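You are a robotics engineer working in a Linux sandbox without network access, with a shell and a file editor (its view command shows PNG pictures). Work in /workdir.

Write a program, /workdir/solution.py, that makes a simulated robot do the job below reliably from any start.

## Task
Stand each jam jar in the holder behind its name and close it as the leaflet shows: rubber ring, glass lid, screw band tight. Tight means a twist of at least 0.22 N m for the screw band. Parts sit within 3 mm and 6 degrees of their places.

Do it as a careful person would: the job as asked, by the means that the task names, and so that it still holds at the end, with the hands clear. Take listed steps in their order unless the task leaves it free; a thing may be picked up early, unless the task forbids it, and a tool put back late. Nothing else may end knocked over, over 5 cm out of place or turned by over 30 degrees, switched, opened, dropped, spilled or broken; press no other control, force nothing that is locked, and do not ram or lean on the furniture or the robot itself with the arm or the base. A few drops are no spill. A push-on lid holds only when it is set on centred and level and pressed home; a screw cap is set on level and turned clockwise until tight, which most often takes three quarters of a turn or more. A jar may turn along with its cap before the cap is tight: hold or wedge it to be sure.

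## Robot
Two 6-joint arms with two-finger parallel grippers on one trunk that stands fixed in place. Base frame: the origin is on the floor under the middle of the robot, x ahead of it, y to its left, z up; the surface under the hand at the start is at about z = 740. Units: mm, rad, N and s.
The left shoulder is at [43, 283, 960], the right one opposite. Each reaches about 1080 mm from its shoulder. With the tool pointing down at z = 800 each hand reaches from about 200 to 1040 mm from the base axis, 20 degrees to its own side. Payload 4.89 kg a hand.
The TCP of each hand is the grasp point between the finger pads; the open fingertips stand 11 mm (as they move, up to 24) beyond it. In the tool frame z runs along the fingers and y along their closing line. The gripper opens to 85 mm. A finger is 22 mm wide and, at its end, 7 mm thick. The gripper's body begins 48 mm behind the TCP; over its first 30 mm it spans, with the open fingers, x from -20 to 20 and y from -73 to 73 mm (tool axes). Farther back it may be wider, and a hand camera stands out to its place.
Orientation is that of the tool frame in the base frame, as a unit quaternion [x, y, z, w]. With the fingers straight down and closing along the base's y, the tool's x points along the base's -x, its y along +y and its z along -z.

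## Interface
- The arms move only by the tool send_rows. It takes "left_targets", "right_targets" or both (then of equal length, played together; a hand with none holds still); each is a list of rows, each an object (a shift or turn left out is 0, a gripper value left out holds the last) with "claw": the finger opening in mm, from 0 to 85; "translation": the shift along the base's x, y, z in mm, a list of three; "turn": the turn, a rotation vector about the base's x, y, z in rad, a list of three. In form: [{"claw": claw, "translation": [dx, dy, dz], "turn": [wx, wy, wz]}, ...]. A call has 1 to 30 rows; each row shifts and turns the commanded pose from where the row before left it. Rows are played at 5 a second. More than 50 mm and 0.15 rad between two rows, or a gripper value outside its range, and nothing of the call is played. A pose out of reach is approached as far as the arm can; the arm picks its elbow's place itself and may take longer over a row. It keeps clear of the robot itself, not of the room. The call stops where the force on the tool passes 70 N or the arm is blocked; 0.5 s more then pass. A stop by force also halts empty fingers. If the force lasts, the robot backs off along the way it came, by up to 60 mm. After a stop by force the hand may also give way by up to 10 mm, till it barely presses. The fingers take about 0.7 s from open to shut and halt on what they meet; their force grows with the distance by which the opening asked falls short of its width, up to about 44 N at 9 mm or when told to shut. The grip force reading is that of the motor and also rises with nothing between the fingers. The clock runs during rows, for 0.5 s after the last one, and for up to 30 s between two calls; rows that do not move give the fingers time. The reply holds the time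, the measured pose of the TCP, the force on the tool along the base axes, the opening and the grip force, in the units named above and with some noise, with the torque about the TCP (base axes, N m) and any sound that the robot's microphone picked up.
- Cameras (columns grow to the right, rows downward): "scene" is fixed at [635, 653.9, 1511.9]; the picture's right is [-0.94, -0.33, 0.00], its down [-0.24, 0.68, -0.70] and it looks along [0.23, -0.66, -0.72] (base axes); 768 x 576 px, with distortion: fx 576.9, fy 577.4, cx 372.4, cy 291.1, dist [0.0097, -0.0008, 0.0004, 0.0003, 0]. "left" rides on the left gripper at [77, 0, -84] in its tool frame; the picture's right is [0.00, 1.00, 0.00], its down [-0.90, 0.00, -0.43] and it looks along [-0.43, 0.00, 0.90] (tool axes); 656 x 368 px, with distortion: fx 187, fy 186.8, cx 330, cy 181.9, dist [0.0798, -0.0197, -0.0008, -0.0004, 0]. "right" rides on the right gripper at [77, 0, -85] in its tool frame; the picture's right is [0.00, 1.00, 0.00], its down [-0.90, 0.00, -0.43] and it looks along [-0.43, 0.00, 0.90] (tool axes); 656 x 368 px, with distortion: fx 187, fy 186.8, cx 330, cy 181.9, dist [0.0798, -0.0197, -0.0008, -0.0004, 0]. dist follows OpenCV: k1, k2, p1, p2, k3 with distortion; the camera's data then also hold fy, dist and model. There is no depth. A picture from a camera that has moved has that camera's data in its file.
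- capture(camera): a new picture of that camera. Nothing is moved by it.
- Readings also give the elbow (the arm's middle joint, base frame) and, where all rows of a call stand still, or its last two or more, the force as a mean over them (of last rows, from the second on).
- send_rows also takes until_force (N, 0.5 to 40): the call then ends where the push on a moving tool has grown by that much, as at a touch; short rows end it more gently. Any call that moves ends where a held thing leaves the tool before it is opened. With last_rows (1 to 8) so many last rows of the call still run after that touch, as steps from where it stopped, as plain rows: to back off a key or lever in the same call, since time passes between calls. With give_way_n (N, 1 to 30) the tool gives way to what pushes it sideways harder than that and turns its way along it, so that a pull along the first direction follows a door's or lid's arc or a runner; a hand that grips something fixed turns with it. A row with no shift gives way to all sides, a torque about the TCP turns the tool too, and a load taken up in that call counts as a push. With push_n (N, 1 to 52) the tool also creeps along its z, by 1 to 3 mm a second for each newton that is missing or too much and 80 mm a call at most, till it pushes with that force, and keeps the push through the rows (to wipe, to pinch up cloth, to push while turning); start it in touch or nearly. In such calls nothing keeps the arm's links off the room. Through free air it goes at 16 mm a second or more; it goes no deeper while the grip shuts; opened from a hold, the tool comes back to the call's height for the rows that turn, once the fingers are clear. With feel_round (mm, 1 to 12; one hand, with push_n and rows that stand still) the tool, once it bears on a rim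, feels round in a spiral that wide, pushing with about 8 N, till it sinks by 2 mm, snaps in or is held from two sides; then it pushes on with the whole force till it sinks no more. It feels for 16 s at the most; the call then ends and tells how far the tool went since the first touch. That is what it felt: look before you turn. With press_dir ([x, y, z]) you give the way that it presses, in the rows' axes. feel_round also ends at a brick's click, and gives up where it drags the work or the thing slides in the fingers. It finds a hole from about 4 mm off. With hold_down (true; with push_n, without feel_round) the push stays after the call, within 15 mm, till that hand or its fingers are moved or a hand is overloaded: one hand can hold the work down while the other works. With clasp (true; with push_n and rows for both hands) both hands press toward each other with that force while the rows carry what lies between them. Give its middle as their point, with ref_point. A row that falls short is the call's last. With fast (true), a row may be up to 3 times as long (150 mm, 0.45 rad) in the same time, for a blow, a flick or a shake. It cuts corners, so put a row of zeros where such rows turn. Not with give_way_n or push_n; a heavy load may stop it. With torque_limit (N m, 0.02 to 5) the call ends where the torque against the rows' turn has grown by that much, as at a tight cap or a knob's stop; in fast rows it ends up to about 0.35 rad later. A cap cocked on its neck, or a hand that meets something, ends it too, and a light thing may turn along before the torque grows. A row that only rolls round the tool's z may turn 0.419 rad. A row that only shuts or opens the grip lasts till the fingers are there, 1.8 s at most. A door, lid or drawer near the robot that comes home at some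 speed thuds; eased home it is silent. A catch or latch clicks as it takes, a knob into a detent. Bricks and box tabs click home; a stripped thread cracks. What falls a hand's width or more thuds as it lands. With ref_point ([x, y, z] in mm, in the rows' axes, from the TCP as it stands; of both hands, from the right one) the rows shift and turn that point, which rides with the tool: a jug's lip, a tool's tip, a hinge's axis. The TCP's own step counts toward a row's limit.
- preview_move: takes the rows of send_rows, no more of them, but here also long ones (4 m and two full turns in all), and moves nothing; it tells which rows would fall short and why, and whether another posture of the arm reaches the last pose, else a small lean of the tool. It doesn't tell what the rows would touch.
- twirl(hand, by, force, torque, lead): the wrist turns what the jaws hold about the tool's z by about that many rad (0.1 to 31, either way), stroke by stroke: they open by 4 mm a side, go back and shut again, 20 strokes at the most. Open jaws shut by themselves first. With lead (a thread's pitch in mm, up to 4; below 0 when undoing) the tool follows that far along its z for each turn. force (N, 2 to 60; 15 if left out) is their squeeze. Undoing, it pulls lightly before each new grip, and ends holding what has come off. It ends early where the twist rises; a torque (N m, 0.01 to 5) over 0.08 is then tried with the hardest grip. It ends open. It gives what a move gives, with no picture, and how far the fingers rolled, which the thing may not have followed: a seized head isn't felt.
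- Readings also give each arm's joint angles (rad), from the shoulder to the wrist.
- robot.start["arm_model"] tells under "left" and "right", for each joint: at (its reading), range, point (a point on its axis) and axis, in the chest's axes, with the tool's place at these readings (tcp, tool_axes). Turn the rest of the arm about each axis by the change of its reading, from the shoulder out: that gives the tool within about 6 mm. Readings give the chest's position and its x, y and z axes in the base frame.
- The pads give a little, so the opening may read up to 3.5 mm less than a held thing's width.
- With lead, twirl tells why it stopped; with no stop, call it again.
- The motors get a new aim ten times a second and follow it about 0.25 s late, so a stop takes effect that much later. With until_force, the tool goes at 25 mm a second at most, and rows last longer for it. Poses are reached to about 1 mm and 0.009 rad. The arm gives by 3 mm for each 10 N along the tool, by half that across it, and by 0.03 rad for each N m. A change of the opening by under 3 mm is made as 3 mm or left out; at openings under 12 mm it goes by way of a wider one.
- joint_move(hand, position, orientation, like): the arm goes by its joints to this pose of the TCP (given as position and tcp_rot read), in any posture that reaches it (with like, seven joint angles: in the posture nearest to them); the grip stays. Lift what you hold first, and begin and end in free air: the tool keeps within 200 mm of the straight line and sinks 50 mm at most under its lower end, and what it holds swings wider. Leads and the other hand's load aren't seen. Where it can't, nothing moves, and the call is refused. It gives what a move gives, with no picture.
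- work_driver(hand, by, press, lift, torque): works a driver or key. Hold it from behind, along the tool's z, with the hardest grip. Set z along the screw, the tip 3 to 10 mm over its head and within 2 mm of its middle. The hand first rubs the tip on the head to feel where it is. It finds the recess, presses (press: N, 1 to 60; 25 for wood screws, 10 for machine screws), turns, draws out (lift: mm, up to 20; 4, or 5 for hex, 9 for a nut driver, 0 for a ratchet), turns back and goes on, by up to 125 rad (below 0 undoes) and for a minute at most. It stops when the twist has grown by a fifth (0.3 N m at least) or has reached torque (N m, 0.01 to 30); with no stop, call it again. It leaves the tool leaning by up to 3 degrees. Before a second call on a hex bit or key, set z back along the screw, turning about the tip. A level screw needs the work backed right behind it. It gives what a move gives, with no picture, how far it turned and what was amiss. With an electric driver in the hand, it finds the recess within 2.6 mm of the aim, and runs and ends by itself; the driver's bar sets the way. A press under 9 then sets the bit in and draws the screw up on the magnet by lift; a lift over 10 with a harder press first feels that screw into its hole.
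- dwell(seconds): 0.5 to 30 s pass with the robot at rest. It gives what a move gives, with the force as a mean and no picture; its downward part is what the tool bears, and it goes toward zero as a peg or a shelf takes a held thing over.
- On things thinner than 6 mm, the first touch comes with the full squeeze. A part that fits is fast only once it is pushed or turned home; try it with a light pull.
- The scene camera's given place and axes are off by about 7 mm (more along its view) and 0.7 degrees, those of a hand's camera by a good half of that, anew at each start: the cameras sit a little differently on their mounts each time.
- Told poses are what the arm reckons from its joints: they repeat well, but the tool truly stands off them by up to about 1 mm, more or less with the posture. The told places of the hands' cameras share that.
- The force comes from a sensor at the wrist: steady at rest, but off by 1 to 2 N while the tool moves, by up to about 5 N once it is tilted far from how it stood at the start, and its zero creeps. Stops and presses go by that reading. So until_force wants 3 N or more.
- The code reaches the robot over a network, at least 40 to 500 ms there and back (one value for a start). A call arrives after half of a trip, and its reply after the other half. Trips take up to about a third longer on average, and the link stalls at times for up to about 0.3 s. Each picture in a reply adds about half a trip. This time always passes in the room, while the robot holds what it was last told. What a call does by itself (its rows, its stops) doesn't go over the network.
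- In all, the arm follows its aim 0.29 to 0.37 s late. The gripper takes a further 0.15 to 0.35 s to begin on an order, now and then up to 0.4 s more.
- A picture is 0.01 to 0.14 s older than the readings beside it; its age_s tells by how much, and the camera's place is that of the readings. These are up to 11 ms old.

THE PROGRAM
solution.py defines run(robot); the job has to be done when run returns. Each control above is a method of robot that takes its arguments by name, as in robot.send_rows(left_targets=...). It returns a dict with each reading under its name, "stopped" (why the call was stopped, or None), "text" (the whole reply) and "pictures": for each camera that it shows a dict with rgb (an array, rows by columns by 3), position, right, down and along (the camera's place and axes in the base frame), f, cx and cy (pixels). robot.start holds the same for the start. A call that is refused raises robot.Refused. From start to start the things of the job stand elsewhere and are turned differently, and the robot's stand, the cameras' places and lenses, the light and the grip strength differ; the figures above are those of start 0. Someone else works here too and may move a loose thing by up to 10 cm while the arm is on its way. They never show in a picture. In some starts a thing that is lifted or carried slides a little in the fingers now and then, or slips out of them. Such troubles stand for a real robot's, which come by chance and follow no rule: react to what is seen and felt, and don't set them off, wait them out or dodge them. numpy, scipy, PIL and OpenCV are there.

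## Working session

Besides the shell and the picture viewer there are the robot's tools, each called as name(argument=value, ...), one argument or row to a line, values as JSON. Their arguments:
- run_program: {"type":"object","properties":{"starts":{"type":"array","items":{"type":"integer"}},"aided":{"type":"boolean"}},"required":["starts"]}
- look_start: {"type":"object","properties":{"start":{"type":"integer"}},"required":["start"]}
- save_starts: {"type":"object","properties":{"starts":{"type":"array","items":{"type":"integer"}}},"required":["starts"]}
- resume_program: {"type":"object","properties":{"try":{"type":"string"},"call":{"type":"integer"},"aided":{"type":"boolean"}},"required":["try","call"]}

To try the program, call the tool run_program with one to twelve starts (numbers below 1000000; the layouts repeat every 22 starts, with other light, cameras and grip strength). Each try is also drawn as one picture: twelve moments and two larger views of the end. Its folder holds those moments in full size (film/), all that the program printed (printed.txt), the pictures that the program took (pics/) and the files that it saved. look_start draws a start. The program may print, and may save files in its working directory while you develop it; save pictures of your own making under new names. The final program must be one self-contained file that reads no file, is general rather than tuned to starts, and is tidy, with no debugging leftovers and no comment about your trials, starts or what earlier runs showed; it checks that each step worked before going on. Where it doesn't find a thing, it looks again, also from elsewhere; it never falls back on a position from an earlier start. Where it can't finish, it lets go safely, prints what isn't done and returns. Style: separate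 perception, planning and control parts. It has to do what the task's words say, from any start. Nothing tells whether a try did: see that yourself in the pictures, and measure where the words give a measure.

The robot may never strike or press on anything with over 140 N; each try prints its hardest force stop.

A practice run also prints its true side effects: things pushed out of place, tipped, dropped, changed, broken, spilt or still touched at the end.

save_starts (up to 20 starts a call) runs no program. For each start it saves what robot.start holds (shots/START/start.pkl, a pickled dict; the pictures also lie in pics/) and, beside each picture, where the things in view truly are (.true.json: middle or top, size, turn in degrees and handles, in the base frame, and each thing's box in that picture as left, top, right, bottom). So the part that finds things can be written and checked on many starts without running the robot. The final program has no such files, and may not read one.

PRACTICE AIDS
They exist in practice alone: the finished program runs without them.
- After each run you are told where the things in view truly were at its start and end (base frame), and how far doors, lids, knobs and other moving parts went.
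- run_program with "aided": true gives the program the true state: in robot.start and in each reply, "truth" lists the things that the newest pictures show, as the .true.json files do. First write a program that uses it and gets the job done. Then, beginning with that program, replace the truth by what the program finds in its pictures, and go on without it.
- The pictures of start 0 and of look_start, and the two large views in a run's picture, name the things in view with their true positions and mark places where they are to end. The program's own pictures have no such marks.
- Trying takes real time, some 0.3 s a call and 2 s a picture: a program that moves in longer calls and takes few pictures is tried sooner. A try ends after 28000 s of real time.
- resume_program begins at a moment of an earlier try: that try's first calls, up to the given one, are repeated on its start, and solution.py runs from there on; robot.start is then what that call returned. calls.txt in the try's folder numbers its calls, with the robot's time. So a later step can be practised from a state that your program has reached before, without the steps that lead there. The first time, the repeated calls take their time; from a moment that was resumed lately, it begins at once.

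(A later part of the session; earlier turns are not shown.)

run_program(
  starts=[3,6,9,11,12,14,15,18,20,16,19,21],
  aided=true,
)

```text
start 3: the program ran to its end; ended at 1089 s after 604 calls; force stops 0; side effects: none; picture: runs/031_start3/film.png
truly, at the start (base frame, mm): marble jar holder middle [884.0, -13.0, 755.0], turned -84.0 degrees; strawberry jam jar middle [927.0, 213.0, 783.0], turned -90.0 degrees; apricot jam jar middle [928.0, 133.0, 783.0], turned -90.0 degrees; plum jam jar middle [926.0, 373.0, 783.0], turned -90.0 degrees; gooseberry jam jar middle [927.0, 293.0, 783.0], turned -90.0 degrees; rubber ring middle [844.0, 373.0, 762.0], turned -90.0 degrees; rubber ring middle [845.0, 293.0, 762.0], turned -90.0 degrees; rubber ring middle [845.0, 213.0, 762.0], turned -90.0 degrees; rubber ring middle [846.0, 133.0, 762.0], turned -90.0 degrees; glass lid middle [857.0, -165.0, 753.0], turned -90.0 degrees; glass lid middle [857.0, -245.0, 753.0], turned -90.0 degrees; glass lid middle [857.0, -325.0, 753.0], turned -90.0 degrees; glass lid middle [857.0, -405.0, 753.0], turned -90.0 degrees; screw band middle [939.0, -165.0, 762.0], turned 180.0 degrees; screw band middle [939.0, -245.0, 762.0], turned 180.0 degrees; screw band middle [939.0, -325.0, 762.0], turned 180.0 degrees
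truly, at the end (base frame, mm): marble jar holder middle [877.0, -14.0, 755.0], turned -83.0 degrees; strawberry jam jar middle [922.0, 32.0, 783.0], turned -82.0 degrees; apricot jam jar middle [931.0, -50.0, 783.0], turned -83.0 degrees; plum jam jar middle [842.0, 23.0, 783.0], turned -81.0 degrees; gooseberry jam jar middle [852.0, -59.0, 783.0], turned -82.0 degrees; glass lid middle [931.0, -49.0, 817.0], turned -84.0 degrees; glass lid middle [851.0, -59.0, 817.0], turned -84.0 degrees; glass lid middle [843.0, 24.0, 817.0], turned -82.0 degrees; glass lid middle [922.0, 32.0, 817.0], turned -82.0 degrees; screw band middle [931.0, -50.0, 815.0], turned 106.0 degrees; screw band middle [852.0, -59.0, 815.0], turned 107.0 degrees; screw band middle [842.0, 23.0, 815.0], turned 108.0 degrees; screw band middle [922.0, 32.0, 815.0], turned 105.0 degrees; jam jar board middle [893.0, 253.0, 751.0], turned -90.0 degrees; jam lid board middle [905.0, -285.0, 746.0], turned -90.0 degrees
Setback: the right hand did not arrive (it fell short).
All four jars stand closed behind their names.

start 6: the program ran to its end; ended at 1408 s after 655 calls; force stops 0; side effects: none; picture: runs/031_start6/film.png
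truly, at the start (base frame, mm): marble jar holder middle [910.0, -7.0, 755.0], turned -100.0 degrees; strawberry jam jar middle [907.0, 243.0, 783.0], turned -89.0 degrees; apricot jam jar middle [909.0, 163.0, 783.0], turned -89.0 degrees; plum jam jar middle [904.0, 403.0, 783.0], turned -89.0 degrees; gooseberry jam jar middle [906.0, 323.0, 783.0], turned -89.0 degrees; rubber ring middle [822.0, 402.0, 762.0], turned -89.0 degrees; rubber ring middle [824.0, 322.0, 762.0], turned -89.0 degrees; rubber ring middle [825.0, 242.0, 762.0], turned -89.0 degrees; rubber ring middle [827.0, 162.0, 762.0], turned -89.0 degrees; glass lid middle [810.0, -179.0, 753.0], turned -81.0 degrees; glass lid middle [823.0, -258.0, 753.0], turned -81.0 degrees; glass lid middle [836.0, -337.0, 753.0], turned -81.0 degrees; glass lid middle [850.0, -416.0, 753.0], turned -81.0 degrees; screw band middle [891.0, -166.0, 762.0], turned -171.0 degrees; screw band middle [904.0, -245.0, 762.0], turned -171.0 degrees; screw band middle [917.0, -324.0, 762.0], turned -171.0 degrees
truly, at the end (base frame, mm): marble jar holder middle [904.0, -12.0, 755.0], turned -100.0 degrees; strawberry jam jar middle [959.0, 20.0, 783.0], turned 81.0 degrees; apricot jam jar middle [945.0, -61.0, 783.0], turned -101.0 degrees; plum jam jar middle [881.0, 33.0, 783.0], turned -99.0 degrees; gooseberry jam jar middle [866.0, -47.0, 783.0], turned -100.0 degrees; glass lid middle [945.0, -60.0, 817.0], turned -89.0 degrees; glass lid middle [881.0, 33.0, 817.0], turned -89.0 degrees; glass lid middle [866.0, -47.0, 817.0], turned -90.0 degrees; glass lid middle [960.0, 19.0, 817.0], turned -91.0 degrees; screw band middle [945.0, -61.0, 815.0], turned 118.0 degrees; screw band middle [866.0,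 -47.0, 815.0], turned 117.0 degrees; screw band middle [881.0, 33.0, 815.0], turned 117.0 degrees; screw band middle [959.0, 20.0, 815.0], turned 117.0 degrees; jam jar board middle [873.0, 282.0, 751.0], turned -89.0 degrees; jam lid board middle [877.0, -290.0, 746.0], turned -81.0 degrees
Setback: the fingers did not close on a jar.
Setback: no screw band was found.
Setback: no screw band was found.
All four jars stand closed behind their names.

start 9: the program ran to its end; ended at 1168 s after 601 calls; force stops 0; side effects: none; picture: runs/031_start9/film.png
truly, at the start (base frame, mm): marble jar holder middle [914.0, 17.0, 755.0], turned -96.0 degrees; strawberry jam jar middle [939.0, 245.0, 783.0], turned -90.0 degrees; apricot jam jar middle [939.0, 165.0, 783.0], turned -90.0 degrees; plum jam jar middle [939.0, 405.0, 783.0], turned -90.0 degrees; gooseberry jam jar middle [939.0, 325.0, 783.0], turned -90.0 degrees; rubber ring middle [857.0, 405.0, 762.0], turned -90.0 degrees; rubber ring middle [857.0, 325.0, 762.0], turned -90.0 degrees; rubber ring middle [857.0, 245.0, 762.0], turned -90.0 degrees; rubber ring middle [857.0, 165.0, 762.0], turned -90.0 degrees; glass lid middle [822.0, -157.0, 753.0], turned -89.0 degrees; glass lid middle [823.0, -237.0, 753.0], turned -89.0 degrees; glass lid middle [824.0, -317.0, 753.0], turned -89.0 degrees; glass lid middle [824.0, -397.0, 753.0], turned -89.0 degrees; screw band middle [904.0, -156.0, 762.0], turned -179.0 degrees; screw band middle [905.0, -236.0, 762.0], turned -179.0 degrees; screw band middle [906.0, -316.0, 762.0], turned -179.0 degrees
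truly, at the end (base frame, mm): marble jar holder middle [907.0, -2.0, 755.0], turned -97.0 degrees; strawberry jam jar middle [960.0, 33.0, 783.0], turned -97.0 degrees; apricot jam jar middle [951.0, -49.0, 783.0], turned -97.0 degrees; plum jam jar middle [881.0, 42.0, 783.0], turned -95.0 degrees; gooseberry jam jar middle [871.0, -39.0, 783.0], turned -98.0 degrees; glass lid middle [960.0, 32.0, 817.0], turned -94.0 degrees; glass lid middle [951.0, -49.0, 817.0], turned -95.0 degrees; glass lid middle [871.0, -39.0, 817.0], turned -96.0 degrees; glass lid middle [881.0, 42.0, 817.0], turned -94.0 degrees; screw band middle [951.0, -49.0, 815.0], turned 108.0 degrees; screw band middle [881.0, 42.0, 815.0], turned 109.0 degrees; screw band middle [871.0, -39.0, 815.0], turned 108.0 degrees; screw band middle [960.0, 33.0, 815.0], turned 112.0 degrees; jam lid board middle [871.0, -276.0, 746.0], turned -89.0 degrees; jam jar board middle [905.0, 285.0, 751.0], turned -90.0 degrees
All four jars stand closed behind their names.

start 11: the program ran to its end; ended at 1067 s after 615 calls; force stops 0; side effects: none; picture: runs/031_start11/film.png
truly, at the start (base frame, mm): marble jar holder middle [902.0, -6.0, 755.0], turned -88.0 degrees; strawberry jam jar middle [903.0, 239.0, 783.0], turned -96.0 degrees; apricot jam jar middle [895.0, 159.0, 783.0], turned -96.0 degrees; plum jam jar middle [938.0, 387.0, 783.0], turned -110.0 degrees; gooseberry jam jar middle [912.0, 319.0, 783.0], turned -96.0 degrees; rubber ring middle [839.0, 407.0, 762.0], turned -96.0 degrees; rubber ring middle [830.0, 327.0, 762.0], turned -96.0 degrees; rubber ring middle [822.0, 248.0, 762.0], turned -96.0 degrees; rubber ring middle [813.0, 168.0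, 762.0], turned -96.0 degrees; glass lid middle [857.0, -165.0, 753.0], turned -90.0 degrees; glass lid middle [857.0, -245.0, 753.0], turned -90.0 degrees; glass lid middle [857.0, -325.0, 753.0], turned -90.0 degrees; glass lid middle [857.0, -405.0, 753.0], turned -90.0 degrees; screw band middle [939.0, -165.0, 762.0], turned 180.0 degrees; screw band middle [939.0, -245.0, 762.0], turned 180.0 degrees; screw band middle [939.0, -325.0, 762.0], turned 180.0 degrees
truly, at the end (base frame, mm): marble jar holder middle [901.0, 1.0, 755.0], turned -87.0 degrees; strawberry jam jar middle [948.0, 44.0, 783.0], turned -87.0 degrees; apricot jam jar middle [952.0, -38.0, 783.0], turned -87.0 degrees; plum jam jar middle [868.0, 40.0, 783.0], turned -85.0 degrees; gooseberry jam jar middle [872.0, -42.0, 783.0], turned -88.0 degrees; glass lid middle [948.0, 44.0, 817.0], turned -86.0 degrees; glass lid middle [952.0, -38.0, 817.0], turned -84.0 degrees; glass lid middle [869.0, 40.0, 817.0], turned -83.0 degrees; glass lid middle [873.0, -41.0, 817.0], turned -89.0 degrees; screw band middle [952.0, -38.0, 815.0], turned 109.0 degrees; screw band middle [872.0, -42.0, 815.0], turned 22.0 degrees; screw band middle [868.0, 40.0, 815.0], turned 112.0 degrees; screw band middle [948.0, 44.0, 815.0], turned -146.0 degrees; jam jar board middle [874.0, 282.0, 751.0], turned -96.0 degrees; jam lid board middle [905.0, -285.0, 746.0], turned -90.0 degrees
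All four jars stand closed behind their names.

start 12: the program ran to its end; ended at 1150 s after 628 calls; force stops 0; side effects: none; picture: runs/031_start12/film.png
truly, at the start (base frame, mm): marble jar holder middle [892.0, -10.0, 755.0], turned -79.0 degrees; strawberry jam jar middle [914.0, 239.0, 783.0], turned -91.0 degrees; apricot jam jar middle [912.0, 159.0, 783.0], turned -91.0 degrees; plum jam jar middle [925.0, 410.0, 783.0], turned 1.0 degrees; gooseberry jam jar middle [916.0, 319.0, 783.0], turned -91.0 degrees; rubber ring middle [835.0, 400.0, 762.0], turned -91.0 degrees; rubber ring middle [834.0, 320.0, 762.0], turned -91.0 degrees; rubber ring middle [832.0, 240.0, 762.0], turned -91.0 degrees; rubber ring middle [830.0, 160.0, 762.0], turned -91.0 degrees; glass lid middle [814.0, -166.0, 753.0], turned -89.0 degrees; glass lid middle [816.0, -246.0, 753.0], turned -89.0 degrees; glass lid middle [819.0, -326.0, 753.0], turned -89.0 degrees; glass lid middle [821.0, -406.0, 753.0], turned -89.0 degrees; screw band middle [896.0, -164.0, 762.0], turned -179.0 degrees; screw band middle [898.0, -244.0, 762.0], turned -179.0 degrees; screw band middle [901.0, -324.0, 762.0], turned -179.0 degrees
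truly, at the end (base frame, mm): marble jar holder middle [891.0, 9.0, 755.0], turned -77.0 degrees; strawberry jam jar middle [930.0, 61.0, 783.0], turned -75.0 degrees; apricot jam jar middle [948.0, -19.0, 783.0], turned -77.0 degrees; plum jam jar middle [852.0, 42.0, 783.0], turned 105.0 degrees; gooseberry jam jar middle [870.0, -38.0, 783.0], turned -76.0 degrees; glass lid middle [948.0, -20.0, 817.0], turned -75.0 degrees; glass lid middle [852.0, 42.0, 817.0], turned -74.0 degrees; glass lid middle [870.0, -37.0, 817.0], turned -71.0 degrees; glass lid middle [930.0, 60.0, 817.0], turned -74.0 degrees; screw band middle [948.0, -19.0, 815.0], turned 111.0 degrees; screw band middle [852.0, 42.0, 815.0], turned 114.0 degrees; screw band middle [870.0, -38.0, 815.0], turned 113.0 degrees; screw band middle [930.0, 61.0, 815.0], turned 119.0 degrees; jam lid board middle [866.0, -285.0, 746.0], turned -89.0 degrees; jam jar board middle [881.0, 279.0, 751.0], turned -91.0 degrees
Setback: the right camera's pictures of the holder do not agree.
Setback: the right camera's pictures of the holder do not agree.
Setback: the right camera's pictures of the holder do not agree.
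All four jars stand closed behind their names.

start 14: the program ran to its end; ended at 1316 s after 686 calls; force stops 0; side effects: none; picture: runs/031_start14/film.png
truly, at the start (base frame, mm): marble jar holder middle [930.0, 7.0, 755.0], turned -93.0 degrees; strawberry jam jar middle [904.0, 223.0, 783.0], turned -5.0 degrees; apricot jam jar middle [917.0, 143.0, 783.0], turned 157.0 degrees; plum jam jar middle [893.0, 418.0, 783.0], turned -122.0 degrees; gooseberry jam jar middle [912.0, 322.0, 783.0], turned -84.0 degrees; rubber ring middle [822.0, 392.0, 762.0], turned -84.0 degrees; rubber ring middle [830.0, 313.0, 762.0], turned -84.0 degrees; rubber ring middle [839.0, 233.0, 762.0], turned -84.0 degrees; rubber ring middle [848.0, 154.0, 762.0], turned -84.0 degrees; glass lid middle [821.0, -178.0, 753.0], turned -80.0 degrees; glass lid middle [834.0, -257.0, 753.0], turned -80.0 degrees; glass lid middle [848.0, -335.0, 753.0], turned -80.0 degrees; glass lid middle [861.0, -414.0, 753.0], turned -80.0 degrees; screw band middle [902.0, -164.0, 762.0], turned -170.0 degrees; screw band middle [915.0, -243.0, 762.0], turned -170.0 degrees; screw band middle [929.0, -322.0, 762.0], turned -170.0 degrees
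truly, at the end (base frame, mm): marble jar holder middle [928.0, 1.0, 755.0], turned -94.0 degrees; strawberry jam jar middle [901.0, 43.0, 783.0], turned 88.0 degrees; apricot jam jar middle [975.0, -44.0, 783.0], turned -94.0 degrees; plum jam jar middle [894.0, 418.0, 783.0], turned -125.0 degrees; gooseberry jam jar middle [895.0, -39.0, 783.0], turned -93.0 degrees; rubber ring middle [830.0, 313.0, 762.0], turned -84.0 degrees; glass lid middle [975.0, -43.0, 817.0], turned -85.0 degrees; glass lid middle [900.0, 44.0, 817.0], turned -80.0 degrees; glass lid middle [895.0, -39.0, 817.0], turned -80.0 degrees; glass lid middle [861.0, -414.0, 753.0], turned -76.0 degrees; screw band middle [975.0, -44.0, 815.0], turned 112.0 degrees; screw band middle [895.0, -39.0, 815.0], turned 118.0 degrees; screw band middle [901.0, 43.0, 815.0], turned 115.0 degrees; screw band middle [942.0, -401.0, 762.0], turned -170.0 degrees; jam jar board middle [882.0, 278.0, 751.0], turned -84.0 degrees; jam lid board middle [888.0, -288.0, 746.0], turned -80.0 degrees
Setback: a second jar looks like plum.
Setback: a second jar looks like plum.
Setback: a second jar looks like plum.
Setback: a second jar looks like plum.
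Setback: a second jar looks like plum.
Setback: a second jar looks like plum.
Setback: a second jar looks like plum.
Setback: a second jar looks like plum.
Setback: a second jar looks like plum.
Setback: the right hand did not arrive (stopped in row 5 (right hand): the held thing left the tool; the commanded pose is now the measured one).
Not done: strawberry: no jar; strawberry: no rubber ring; strawberry: no glass lid; strawberry: no screw band

start 15: the program ran to its end; ended at 1511 s after 758 calls; force stops 0; side effects: none; picture: runs/031_start15/film.png
truly, at the start (base frame, mm): marble jar holder middle [871.0, -4.0, 755.0], turned -92.0 degrees; strawberry jam jar middle [917.0, 233.0, 783.0], turned -95.0 degrees; apricot jam jar middle [911.0, 153.0, 783.0], turned -95.0 degrees; plum jam jar middle [943.0, 385.0, 783.0], turned -148.0 degrees; gooseberry jam jar middle [923.0, 313.0, 783.0], turned -95.0 degrees; rubber ring middle [848.0, 399.0, 762.0], turned -95.0 degrees; rubber ring middle [842.0, 319.0, 762.0], turned -95.0 degrees; rubber ring middle [835.0, 240.0, 762.0], turned -95.0 degrees; rubber ring middle [829.0, 160.0, 762.0], turned -95.0 degrees; glass lid middle [831.0, -148.0, 753.0], turned -91.0 degrees; glass lid middle [830.0, -228.0, 753.0], turned -91.0 degrees; glass lid middle [829.0, -308.0, 753.0], turned -91.0 degrees; glass lid middle [828.0, -388.0, 753.0], turned -91.0 degrees; screw band middle [913.0, -149.0, 762.0], turned 179.0 degrees; screw band middle [912.0, -229.0, 762.0], turned 179.0 degrees; screw band middle [911.0, -309.0, 762.0], turned 179.0 degrees
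truly, at the end (base frame, mm): 
Setback: a jar cannot be taken where it was seen.
Setback: a rubber ring slipped out of the fingers.
Setback: the pocket for apricot now holds jar.
Setback: no rubber ring was found.
Setback: no rubber ring was found.
Setback: no rubber ring was found.
Setback: no rubber ring was found.
Setback: no rubber ring was found.
Setback: no rubber ring was found.
Setback: no rubber ring was found.
Setback: no rubber ring was found.
Not done: strawberry: no rubber ring; strawberry: no glass lid; strawberry: no screw band

start 18: the program ran to its end; ended at 1197 s after 634 calls; force stops 0; side effects: none; picture: runs/031_start18/film.png
truly, at the start (base frame, mm): marble jar holder middle [941.0, -20.0, 755.0], turned -86.0 degrees; strawberry jam jar middle [917.0, 239.0, 783.0], turned -85.0 degrees; apricot jam jar middle [925.0, 159.0, 783.0], turned -85.0 degrees; plum jam jar middle [888.0, 406.0, 783.0], turned -30.0 degrees; gooseberry jam jar middle [910.0, 318.0, 783.0], turned -85.0 degrees; rubber ring middle [821.0, 390.0, 762.0], turned -85.0 degrees; rubber ring middle [828.0, 310.0, 762.0], turned -85.0 degrees; rubber ring middle [836.0, 231.0, 762.0], turned -85.0 degrees; rubber ring middle [843.0, 151.0, 762.0], turned -85.0 degrees; glass lid middle [857.0, -165.0, 753.0], turned -90.0 degrees; glass lid middle [857.0, -245.0, 753.0], turned -90.0 degrees; glass lid middle [857.0, -325.0, 753.0], turned -90.0 degrees; glass lid middle [857.0, -405.0, 753.0], turned -90.0 degrees; screw band middle [939.0, -165.0, 762.0], turned 180.0 degrees; screw band middle [939.0, -245.0, 762.0], turned 180.0 degrees; screw band middle [939.0, -325.0, 762.0], turned 180.0 degrees
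truly, at the end (base frame, mm): marble jar holder middle [931.0, -11.0, 755.0], turned -85.0 degrees; strawberry jam jar middle [977.0, 33.0, 783.0], turned -84.0 degrees; apricot jam jar middle [984.0, -49.0, 783.0], turned -85.0 degrees; plum jam jar middle [898.0, 27.0, 783.0], turned 97.0 degrees; gooseberry jam jar middle [904.0, -55.0, 783.0], turned -85.0 degrees; glass lid middle [978.0, 34.0, 817.0], turned -83.0 degrees; glass lid middle [983.0, -48.0, 817.0], turned -88.0 degrees; glass lid middle [897.0, 27.0, 817.0], turned -86.0 degrees; glass lid middle [904.0, -55.0, 817.0], turned -77.0 degrees; screw band middle [984.0, -49.0, 815.0], turned 91.0 degrees; screw band middle [904.0, -55.0, 815.0], turned 99.0 degrees; screw band middle [898.0, 27.0, 815.0], turned 108.0 degrees; screw band middle [977.0, 33.0, 815.0], turned 108.0 degrees; jam jar board middle [880.0, 275.0, 751.0], turned -85.0 degrees; jam lid board middle [905.0, -285.0, 746.0], turned -90.0 degrees
Setback: the right hand did not arrive (it fell short).
All four jars stand closed behind their names.

start 20: the program ran to its end; ended at 1402 s after 652 calls; force stops 0; side effects: none; picture: runs/031_start20/film.png
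truly, at the start (base frame, mm): marble jar holder middle [874.0, 78.0, 755.0], turned -92.0 degrees; strawberry jam jar middle [916.0, 315.0, 783.0], turned -98.0 degrees; apricot jam jar middle [905.0, 236.0, 783.0], turned -98.0 degrees; plum jam jar middle [931.0, 493.0, 783.0], turned -114.0 degrees; gooseberry jam jar middle [927.0, 395.0, 783.0], turned -98.0 degrees; rubber ring middle [857.0, 485.0, 762.0], turned -98.0 degrees; rubber ring middle [846.0, 406.0, 762.0], turned -98.0 degrees; rubber ring middle [835.0, 327.0, 762.0], turned -98.0 degrees; rubber ring middle [824.0, 247.0, 762.0], turned -98.0 degrees; glass lid middle [857.0, -65.0, 753.0], turned -90.0 degrees; glass lid middle [857.0, -145.0, 753.0], turned -90.0 degrees; glass lid middle [857.0, -225.0, 753.0], turned -90.0 degrees; glass lid middle [857.0, -305.0, 753.0], turned -90.0 degrees; screw band middle [939.0, -65.0, 762.0], turned 180.0 degrees; screw band middle [939.0, -145.0, 762.0], turned 180.0 degrees; screw band middle [939.0, -225.0, 762.0], turned 180.0 degrees
truly, at the end (base frame, mm): marble jar holder middle [865.0, 64.0, 755.0], turned -93.0 degrees; strawberry jam jar middle [917.0, 102.0, 783.0], turned 89.0 degrees; apricot jam jar middle [912.0, 20.0, 783.0], turned -93.0 degrees; plum jam jar middle [837.0, 106.0, 783.0], turned -91.0 degrees; gooseberry jam jar middle [832.0, 24.0, 783.0], turned -92.0 degrees; glass lid middle [917.0, 102.0, 817.0], turned -91.0 degrees; glass lid middle [837.0, 107.0, 817.0], turned -91.0 degrees; glass lid middle [912.0, 21.0, 817.0], turned -90.0 degrees; glass lid middle [833.0, 24.0, 817.0], turned -85.0 degrees; screw band middle [917.0, 102.0, 815.0], turned 88.0 degrees; screw band middle [912.0, 20.0, 815.0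], turned 71.0 degrees; screw band middle [837.0, 106.0, 815.0], turned 108.0 degrees; screw band middle [832.0, 24.0, 815.0], turned 111.0 degrees; jam jar board middle [888.0, 360.0, 751.0], turned -98.0 degrees; teal t-shirt middle [956.0, -479.0, 774.0], its own corners (two of the hem, then the upper outer ends) [[956.0, -548.0, 742.0], [957.0, -492.0, 741.0], [1050.0, -451.0, 741.0], [875.0, -538.0, 745.0]], the middle of its top edge [962.0, -388.0, 741.0], 21% lying open
Setback: the fingers missed the holder's pockets.
Setback: a second jar looks like plum.
Setback: a second jar looks like plum.
All four jars stand closed behind their names.

start 16: the program ran to its end; ended at 1105 s after 611 calls; force stops 0; side effects: none; picture: runs/031_start16/film.png
truly, at the start (base frame, mm): marble jar holder middle [915.0, -10.0, 755.0], turned -85.0 degrees; strawberry jam jar middle [907.0, 231.0, 783.0], turned -90.0 degrees; apricot jam jar middle [908.0, 151.0, 783.0], turned -90.0 degrees; plum jam jar middle [906.0, 391.0, 783.0], turned -90.0 degrees; gooseberry jam jar middle [907.0, 311.0, 783.0], turned -90.0 degrees; rubber ring middle [824.0, 391.0, 762.0], turned -90.0 degrees; rubber ring middle [825.0, 311.0, 762.0], turned -90.0 degrees; rubber ring middle [825.0, 231.0, 762.0], turned -90.0 degrees; rubber ring middle [826.0, 151.0, 762.0], turned -90.0 degrees; glass lid middle [819.0, -171.0, 753.0], turned -85.0 degrees; glass lid middle [826.0, -251.0, 753.0], turned -85.0 degrees; glass lid middle [833.0, -331.0, 753.0], turned -85.0 degrees; glass lid middle [840.0, -410.0, 753.0], turned -85.0 degrees; screw band middle [901.0, -156.0, 762.0], turned 180.0 degrees; screw band middle [907.0, -244.0, 762.0], turned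 -175.0 degrees; screw band middle [915.0, -323.0, 762.0], turned -175.0 degrees
truly, at the end (base frame, mm): marble jar holder middle [902.0, -7.0, 755.0], turned -84.0 degrees; strawberry jam jar middle [947.0, 39.0, 783.0], turned -84.0 degrees; apricot jam jar middle [956.0, -43.0, 783.0], turned -83.0 degrees; plum jam jar middle [868.0, 31.0, 783.0], turned -82.0 degrees; gooseberry jam jar middle [876.0, -51.0, 783.0], turned -84.0 degrees; glass lid middle [956.0, -43.0, 817.0], turned -79.0 degrees; glass lid middle [868.0, 31.0, 817.0], turned -77.0 degrees; glass lid middle [876.0, -51.0, 817.0], turned -75.0 degrees; glass lid middle [947.0, 39.0, 817.0], turned -78.0 degrees; screw band middle [956.0, -43.0, 815.0], turned 99.0 degrees; screw band middle [868.0, 31.0, 815.0], turned 119.0 degrees; screw band middle [876.0, -51.0, 815.0], turned 113.0 degrees; screw band middle [947.0, 39.0, 815.0], turned 113.0 degrees; jam jar board middle [873.0, 271.0, 751.0], turned -90.0 degrees; jam lid board middle [877.0, -287.0, 746.0], turned -85.0 degrees
All four jars stand closed behind their names.

start 19: the program ran to its end; ended at 1229 s after 639 calls; force stops 0; side effects: none; picture: runs/031_start19/film.png
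truly, at the start (base frame, mm): marble jar holder middle [890.0, -90.0, 755.0], turned -94.0 degrees; strawberry jam jar middle [937.0, 143.0, 783.0], turned -91.0 degrees; apricot jam jar middle [935.0, 63.0, 783.0], turned -91.0 degrees; plum jam jar middle [940.0, 303.0, 783.0], turned -91.0 degrees; gooseberry jam jar middle [938.0, 223.0, 783.0], turned -91.0 degrees; rubber ring middle [859.0, 305.0, 762.0], turned -91.0 degrees; rubber ring middle [857.0, 225.0, 762.0], turned -91.0 degrees; rubber ring middle [855.0, 145.0, 762.0], turned -91.0 degrees; rubber ring middle [853.0, 65.0, 762.0], turned -91.0 degrees; glass lid middle [840.0, -254.0, 753.0], turned -86.0 degrees; glass lid middle [845.0, -334.0, 753.0], turned -86.0 degrees; glass lid middle [851.0, -414.0, 753.0], turned -86.0 degrees; glass lid middle [857.0, -494.0, 753.0], turned -86.0 degrees; screw band middle [922.0, -248.0, 762.0], turned -176.0 degrees; screw band middle [927.0, -328.0, 762.0], turned -176.0 degrees; screw band middle [933.0, -408.0, 762.0], turned -176.0 degrees
truly, at the end (base frame, mm): marble jar holder middle [879.0, -87.0, 755.0], turned -94.0 degrees; strawberry jam jar middle [932.0, -50.0, 783.0], turned 88.0 degrees; apricot jam jar middle [926.0, -132.0, 783.0], turned -94.0 degrees; plum jam jar middle [851.0, -45.0, 783.0], turned -93.0 degrees; gooseberry jam jar middle [846.0, -126.0, 783.0], turned -94.0 degrees; glass lid middle [926.0, -132.0, 817.0], turned -90.0 degrees; glass lid middle [846.0, -126.0, 817.0], turned -91.0 degrees; glass lid middle [852.0, -45.0, 817.0], turned -87.0 degrees; glass lid middle [931.0, -50.0, 817.0], turned -85.0 degrees; screw band middle [846.0, -126.0, 815.0], turned 111.0 degrees; screw band middle [851.0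, -45.0, 815.0], turned 112.0 degrees; screw band middle [926.0, -132.0, 815.0], turned 110.0 degrees; screw band middle [932.0, -50.0, 815.0], turned -150.0 degrees; jam lid board middle [896.0, -370.0, 746.0], turned -86.0 degrees
Setback: the fingers did not close on a jar.
Setback: a screw band cannot be taken where it was seen.
Setback: a screw band cannot be taken where it was seen.
All four jars stand closed behind their names.

start 21: the program ran to its end; ended at 1111 s after 647 calls; force stops 0; side effects: none; picture: runs/031_start21/film.png
truly, at the start (base frame, mm): marble jar holder middle [876.0, 26.0, 755.0], turned -93.0 degrees; strawberry jam jar middle [939.0, 285.0, 783.0], turned -83.0 degrees; apricot jam jar middle [948.0, 205.0, 783.0], turned -83.0 degrees; plum jam jar middle [921.0, 444.0, 783.0], turned -83.0 degrees; gooseberry jam jar middle [930.0, 364.0, 783.0], turned -83.0 degrees; rubber ring middle [839.0, 434.0, 762.0], turned -83.0 degrees; rubber ring middle [849.0, 355.0, 762.0], turned -83.0 degrees; rubber ring middle [858.0, 275.0, 762.0], turned -83.0 degrees; rubber ring middle [867.0, 196.0, 762.0], turned -83.0 degrees; glass lid middle [857.0, -115.0, 753.0], turned -90.0 degrees; glass lid middle [857.0, -195.0, 753.0], turned -90.0 degrees; glass lid middle [857.0, -275.0, 753.0], turned -90.0 degrees; glass lid middle [857.0, -355.0, 753.0], turned -90.0 degrees; screw band middle [939.0, -115.0, 762.0], turned 180.0 degrees; screw band middle [939.0, -195.0, 762.0], turned 180.0 degrees; screw band middle [939.0, -275.0, 762.0], turned 180.0 degrees
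truly, at the end (base frame, mm): marble jar holder middle [876.0, 28.0, 755.0], turned -93.0 degrees; strawberry jam jar middle [927.0, 66.0, 783.0], turned -93.0 degrees; apricot jam jar middle [923.0, -16.0, 783.0], turned -93.0 degrees; plum jam jar middle [848.0, 70.0, 783.0], turned -91.0 degrees; gooseberry jam jar middle [843.0, -12.0, 783.0], turned -94.0 degrees; glass lid middle [923.0, -17.0, 817.0], turned -97.0 degrees; glass lid middle [927.0, 66.0, 817.0], turned -97.0 degrees; glass lid middle [848.0, 70.0, 817.0], turned -89.0 degrees; screw band middle [927.0, 66.0, 815.0], turned 106.0 degrees; screw band middle [923.0, -16.0, 815.0], turned 107.0 degrees; screw band middle [843.0, -12.0, 815.0], turned 106.0 degrees; screw band middle [847.0, 70.0, 815.0], turned -86.0 degrees; jam jar board middle [901.0, 320.0, 751.0], turned -83.0 degrees; jam lid board middle [905.0, -235.0, 746.0], turned -90.0 degrees
Setback: a rubber ring slipped out of the fingers.
All four jars stand closed behind their names.
```

```bash
cd /workdir; ls; wc -l src/*.py; cat lg.sh; cat devhook.py
```

```text
build.sh
cam0.py
cases.pkl
devhook.py
dv.py
ed.py
exp1.py
exp2.py
exp3.py
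exp4.py
exp5.py
exp6.py
exp7.py
exp8.py
exp9.py
ld.py
lg.sh
lib0.py
m.py
mounts.pkl
mounts2.pkl
pics
rp.py
runs
shots
solution.py
src
src_027
src_031
start0
t1.py
t10.py
t11.py
t12.py
t2.py
t20.py
t21.py
t22.py
t23.py
t24.py
t25.py
t26.py
t27.py
t28.py
t29.py
t3.py
t30.py
t31.py
t32.py
t33.py
t34.py
t35.py
t36.py
t37.py
t4.py
t5.py
t6.py
t7.py
t8.py
t9.py
tm.py
trk.py
v
   49 src/00_head.py
  258 src/10_camera.py
  115 src/20_holder.py
  168 src/30_parts.py
  137 src/40_held.py
  154 src/50_plan.py
  179 src/60_arm.py
  468 src/70_job.py
 1528 total
#!/bin/bash
# lg.sh dir pattern-to-drop
d=${1:-$(ls -d /workdir/runs/* | tail -1)}
grep -v "${2:- pic \| move<}" $d/log.txt | sed "s/np.float64//g; s/'name': //g; s/'size'[^]]*], //g; s/'foot_top_z'[^]]*]//g; s/\(\.[0-9][0-9]\)[0-9]*/\1/g; s/array//g; s/<run//g; s/<<module>//; s/  */ /g" | cut -c1-${W:-330}

# ---- development logging
import pickle as _pk, contextlib as _cl, traceback as _tb
np.set_printoptions(precision=2,suppress=True,linewidth=220)
_N=[0];_LOG=[None]
def log(*a):
    if _LOG[0] is None: _LOG[0]=open('log.txt','w')
    print(*a,file=_LOG[0],flush=True)
class _Proxy:
    def __init__(s,r): s._r=r;s.start=r.start;s.Refused=r.Refused;s.state=r.start;s.truth=r.start.get('truth')
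    def __getattr__(s,name):
        f=getattr(s._r,name)
        def call(**kw):
            import sys
            rep=f(**kw);_N[0]+=1
            if rep.get('truth'): s.truth=rep['truth']
            fr=sys._getframe(1);st=[]
            while fr and len(st)<5: st.append(fr.f_code.co_name);fr=fr.f_back
            st=[x for x in st if x not in('play','travel','<lambda>','_inner','attempt')][:3]
            if name=='capture':
                r=dict(rep);r['state']={k:v for k,v in s.state.items() if k not in('pictures','truth','text','arm_model')}
                me=sys._getframe(1).f_locals.get('self');r['mount']=getattr(me,'mount',None);r['by']=st
                _pk.dump(r,open(f'p{_N[0]}.pkl','wb'));log(f'#{_N[0]} pic',kw['camera'],'<'.join(st))
            elif 't' in rep:
                s.state=rep;h=kw.get('hand') or ('left' if 'left_targets' in kw else 'right' if 'right_targets' in kw else getattr(sys._getframe(1).f_locals.get('self'),'side','left'))
                e=Rotation.from_quat(rep[h+'_tcp_rot'])*Rotation.from_quat([0,1,0,0]).inv()
                txt=' '.join(x for x in rep['text'].split('\n') if not x.startswith(('stops so far','left_','right_','chest','t:','left joints','right joints')))
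                log(f'#{_N[0]} t{rep["t"]}',h[0],'<'.join(st),rep[h+'_position'],np.round(e.as_euler('ZYX',degrees=True),1).tolist(),'F',rep[h+'_wrist_force'],'Mz',rep[h+'_moment'][2],'w',rep[h+'_grip_width'],rep[h+'_finger_force'],txt.replace('the force on the tool changed by as much as was asked; the commanded pose now lies on the row\'s line, as far along as the tool got','TOUCH'))
            return rep
        return call
_inner=run
def run(robot):
    try: _inner(_Proxy(robot))
    except Exception:
        log(_tb.format_exc());raise
_ROB=[None]
_KEY={'jar':'jam jar','rubber ring':'ring','glass lid':'lid','screw band':'band'}
_MID={'jar':31,'rubber ring':2,'glass lid':1,'screw band':10}
def _true(kind,pos):
    T=[t for t in (_ROB[0].truth or []) if _KEY[kind.name] in t['name']]
    if not T: return ''
    t=min(T,key=lambda t:np.linalg.norm(np.array(t['centre'])-up(_MID[kind.name])-pos))
    return f"| true-est {np.array(t['centre'])-up(_MID[kind.name])-pos} tilt {t['tilt']} yaw {t['yaw']} {t['name'][:5]}"
def _th(h):
    T=[t for t in (_ROB[0].truth or []) if 'holder' in t['name']]
    return f"H({h.x:.1f},{h.y:.1f},{math.degrees(h.yaw):.1f})"+(f" true {T[0]['centre'][:2]} {T[0]['yaw']+90}" if T else '') if h else 'None'
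def _spy(name,fmt,callers=None):
    f=globals()[name]
    def g(*a,**k):
        import sys
        r=f(*a,**k)
        if callers is None or sys._getframe(1).f_code.co_name in callers: log('  =',name,fmt(r,*a))
        return r
    globals()[name]=g
_pf=lambda p,*a: f"{p.kind.name} {p.position} sh {p.share:.2f} yaw {math.degrees(p.yaw):.0f} slope {math.degrees(p.slope):.0f} {_true(p.kind,p.position)}" if p else 'None'
_spy('measure_closely',_pf);_spy('read_pocket',lambda r,v,m,st,f:f"{[k.name[-4:] for k in r[0]]} {r[1]} {_true(r[0][-1],np.r_[r[1],r[0][-1].seat])}" if r else 'None');_spy('ring_offset',lambda r,*a:str(r));_spy('pocket_is_empty',lambda r,*a:str(r))
_spy('measure_hold',lambda r,v,h:f"{h.kind.name} off {r.offset} d {r.offset-h.offset} lean {math.degrees(r.lean):.1f} dl {math.degrees(r.lean-h.lean):.1f} {_true(h.kind,v.tool.position+turned(r.offset,yaw_of(v.tool.rotation)))}" if r else 'None')
_spy('find_holder',lambda r,*a:_th(r));_spy('refine_holder',lambda r,*a:f"{_th(r[0])} sh {r[1]:.2f}",('look_into','locate'))
_spy('calibrate',lambda r,*a:f"{np.degrees(r[0][:3])} {r[0][3:]} {_th(r[1])} sh {r[2]:.2f}")
_spy('find_parts',lambda r,v,k,*a:k.name+' '+' '.join(f"{p.position.round()}{p.share:.2f}" for p in r))
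for _n in('read_jar','read_names','find_mat','plan_draw','plan_return'): _spy(_n,lambda r,*a:str(r))
_print=print
def print(*a,**k):
    if 'file' not in k: log('!!',*a)
    _print(*a,**k)
def run(robot):
    _ROB[0]=_Proxy(robot)
    try: _inner(_ROB[0])
    except Exception:
        log(_tb.format_exc());raise
```

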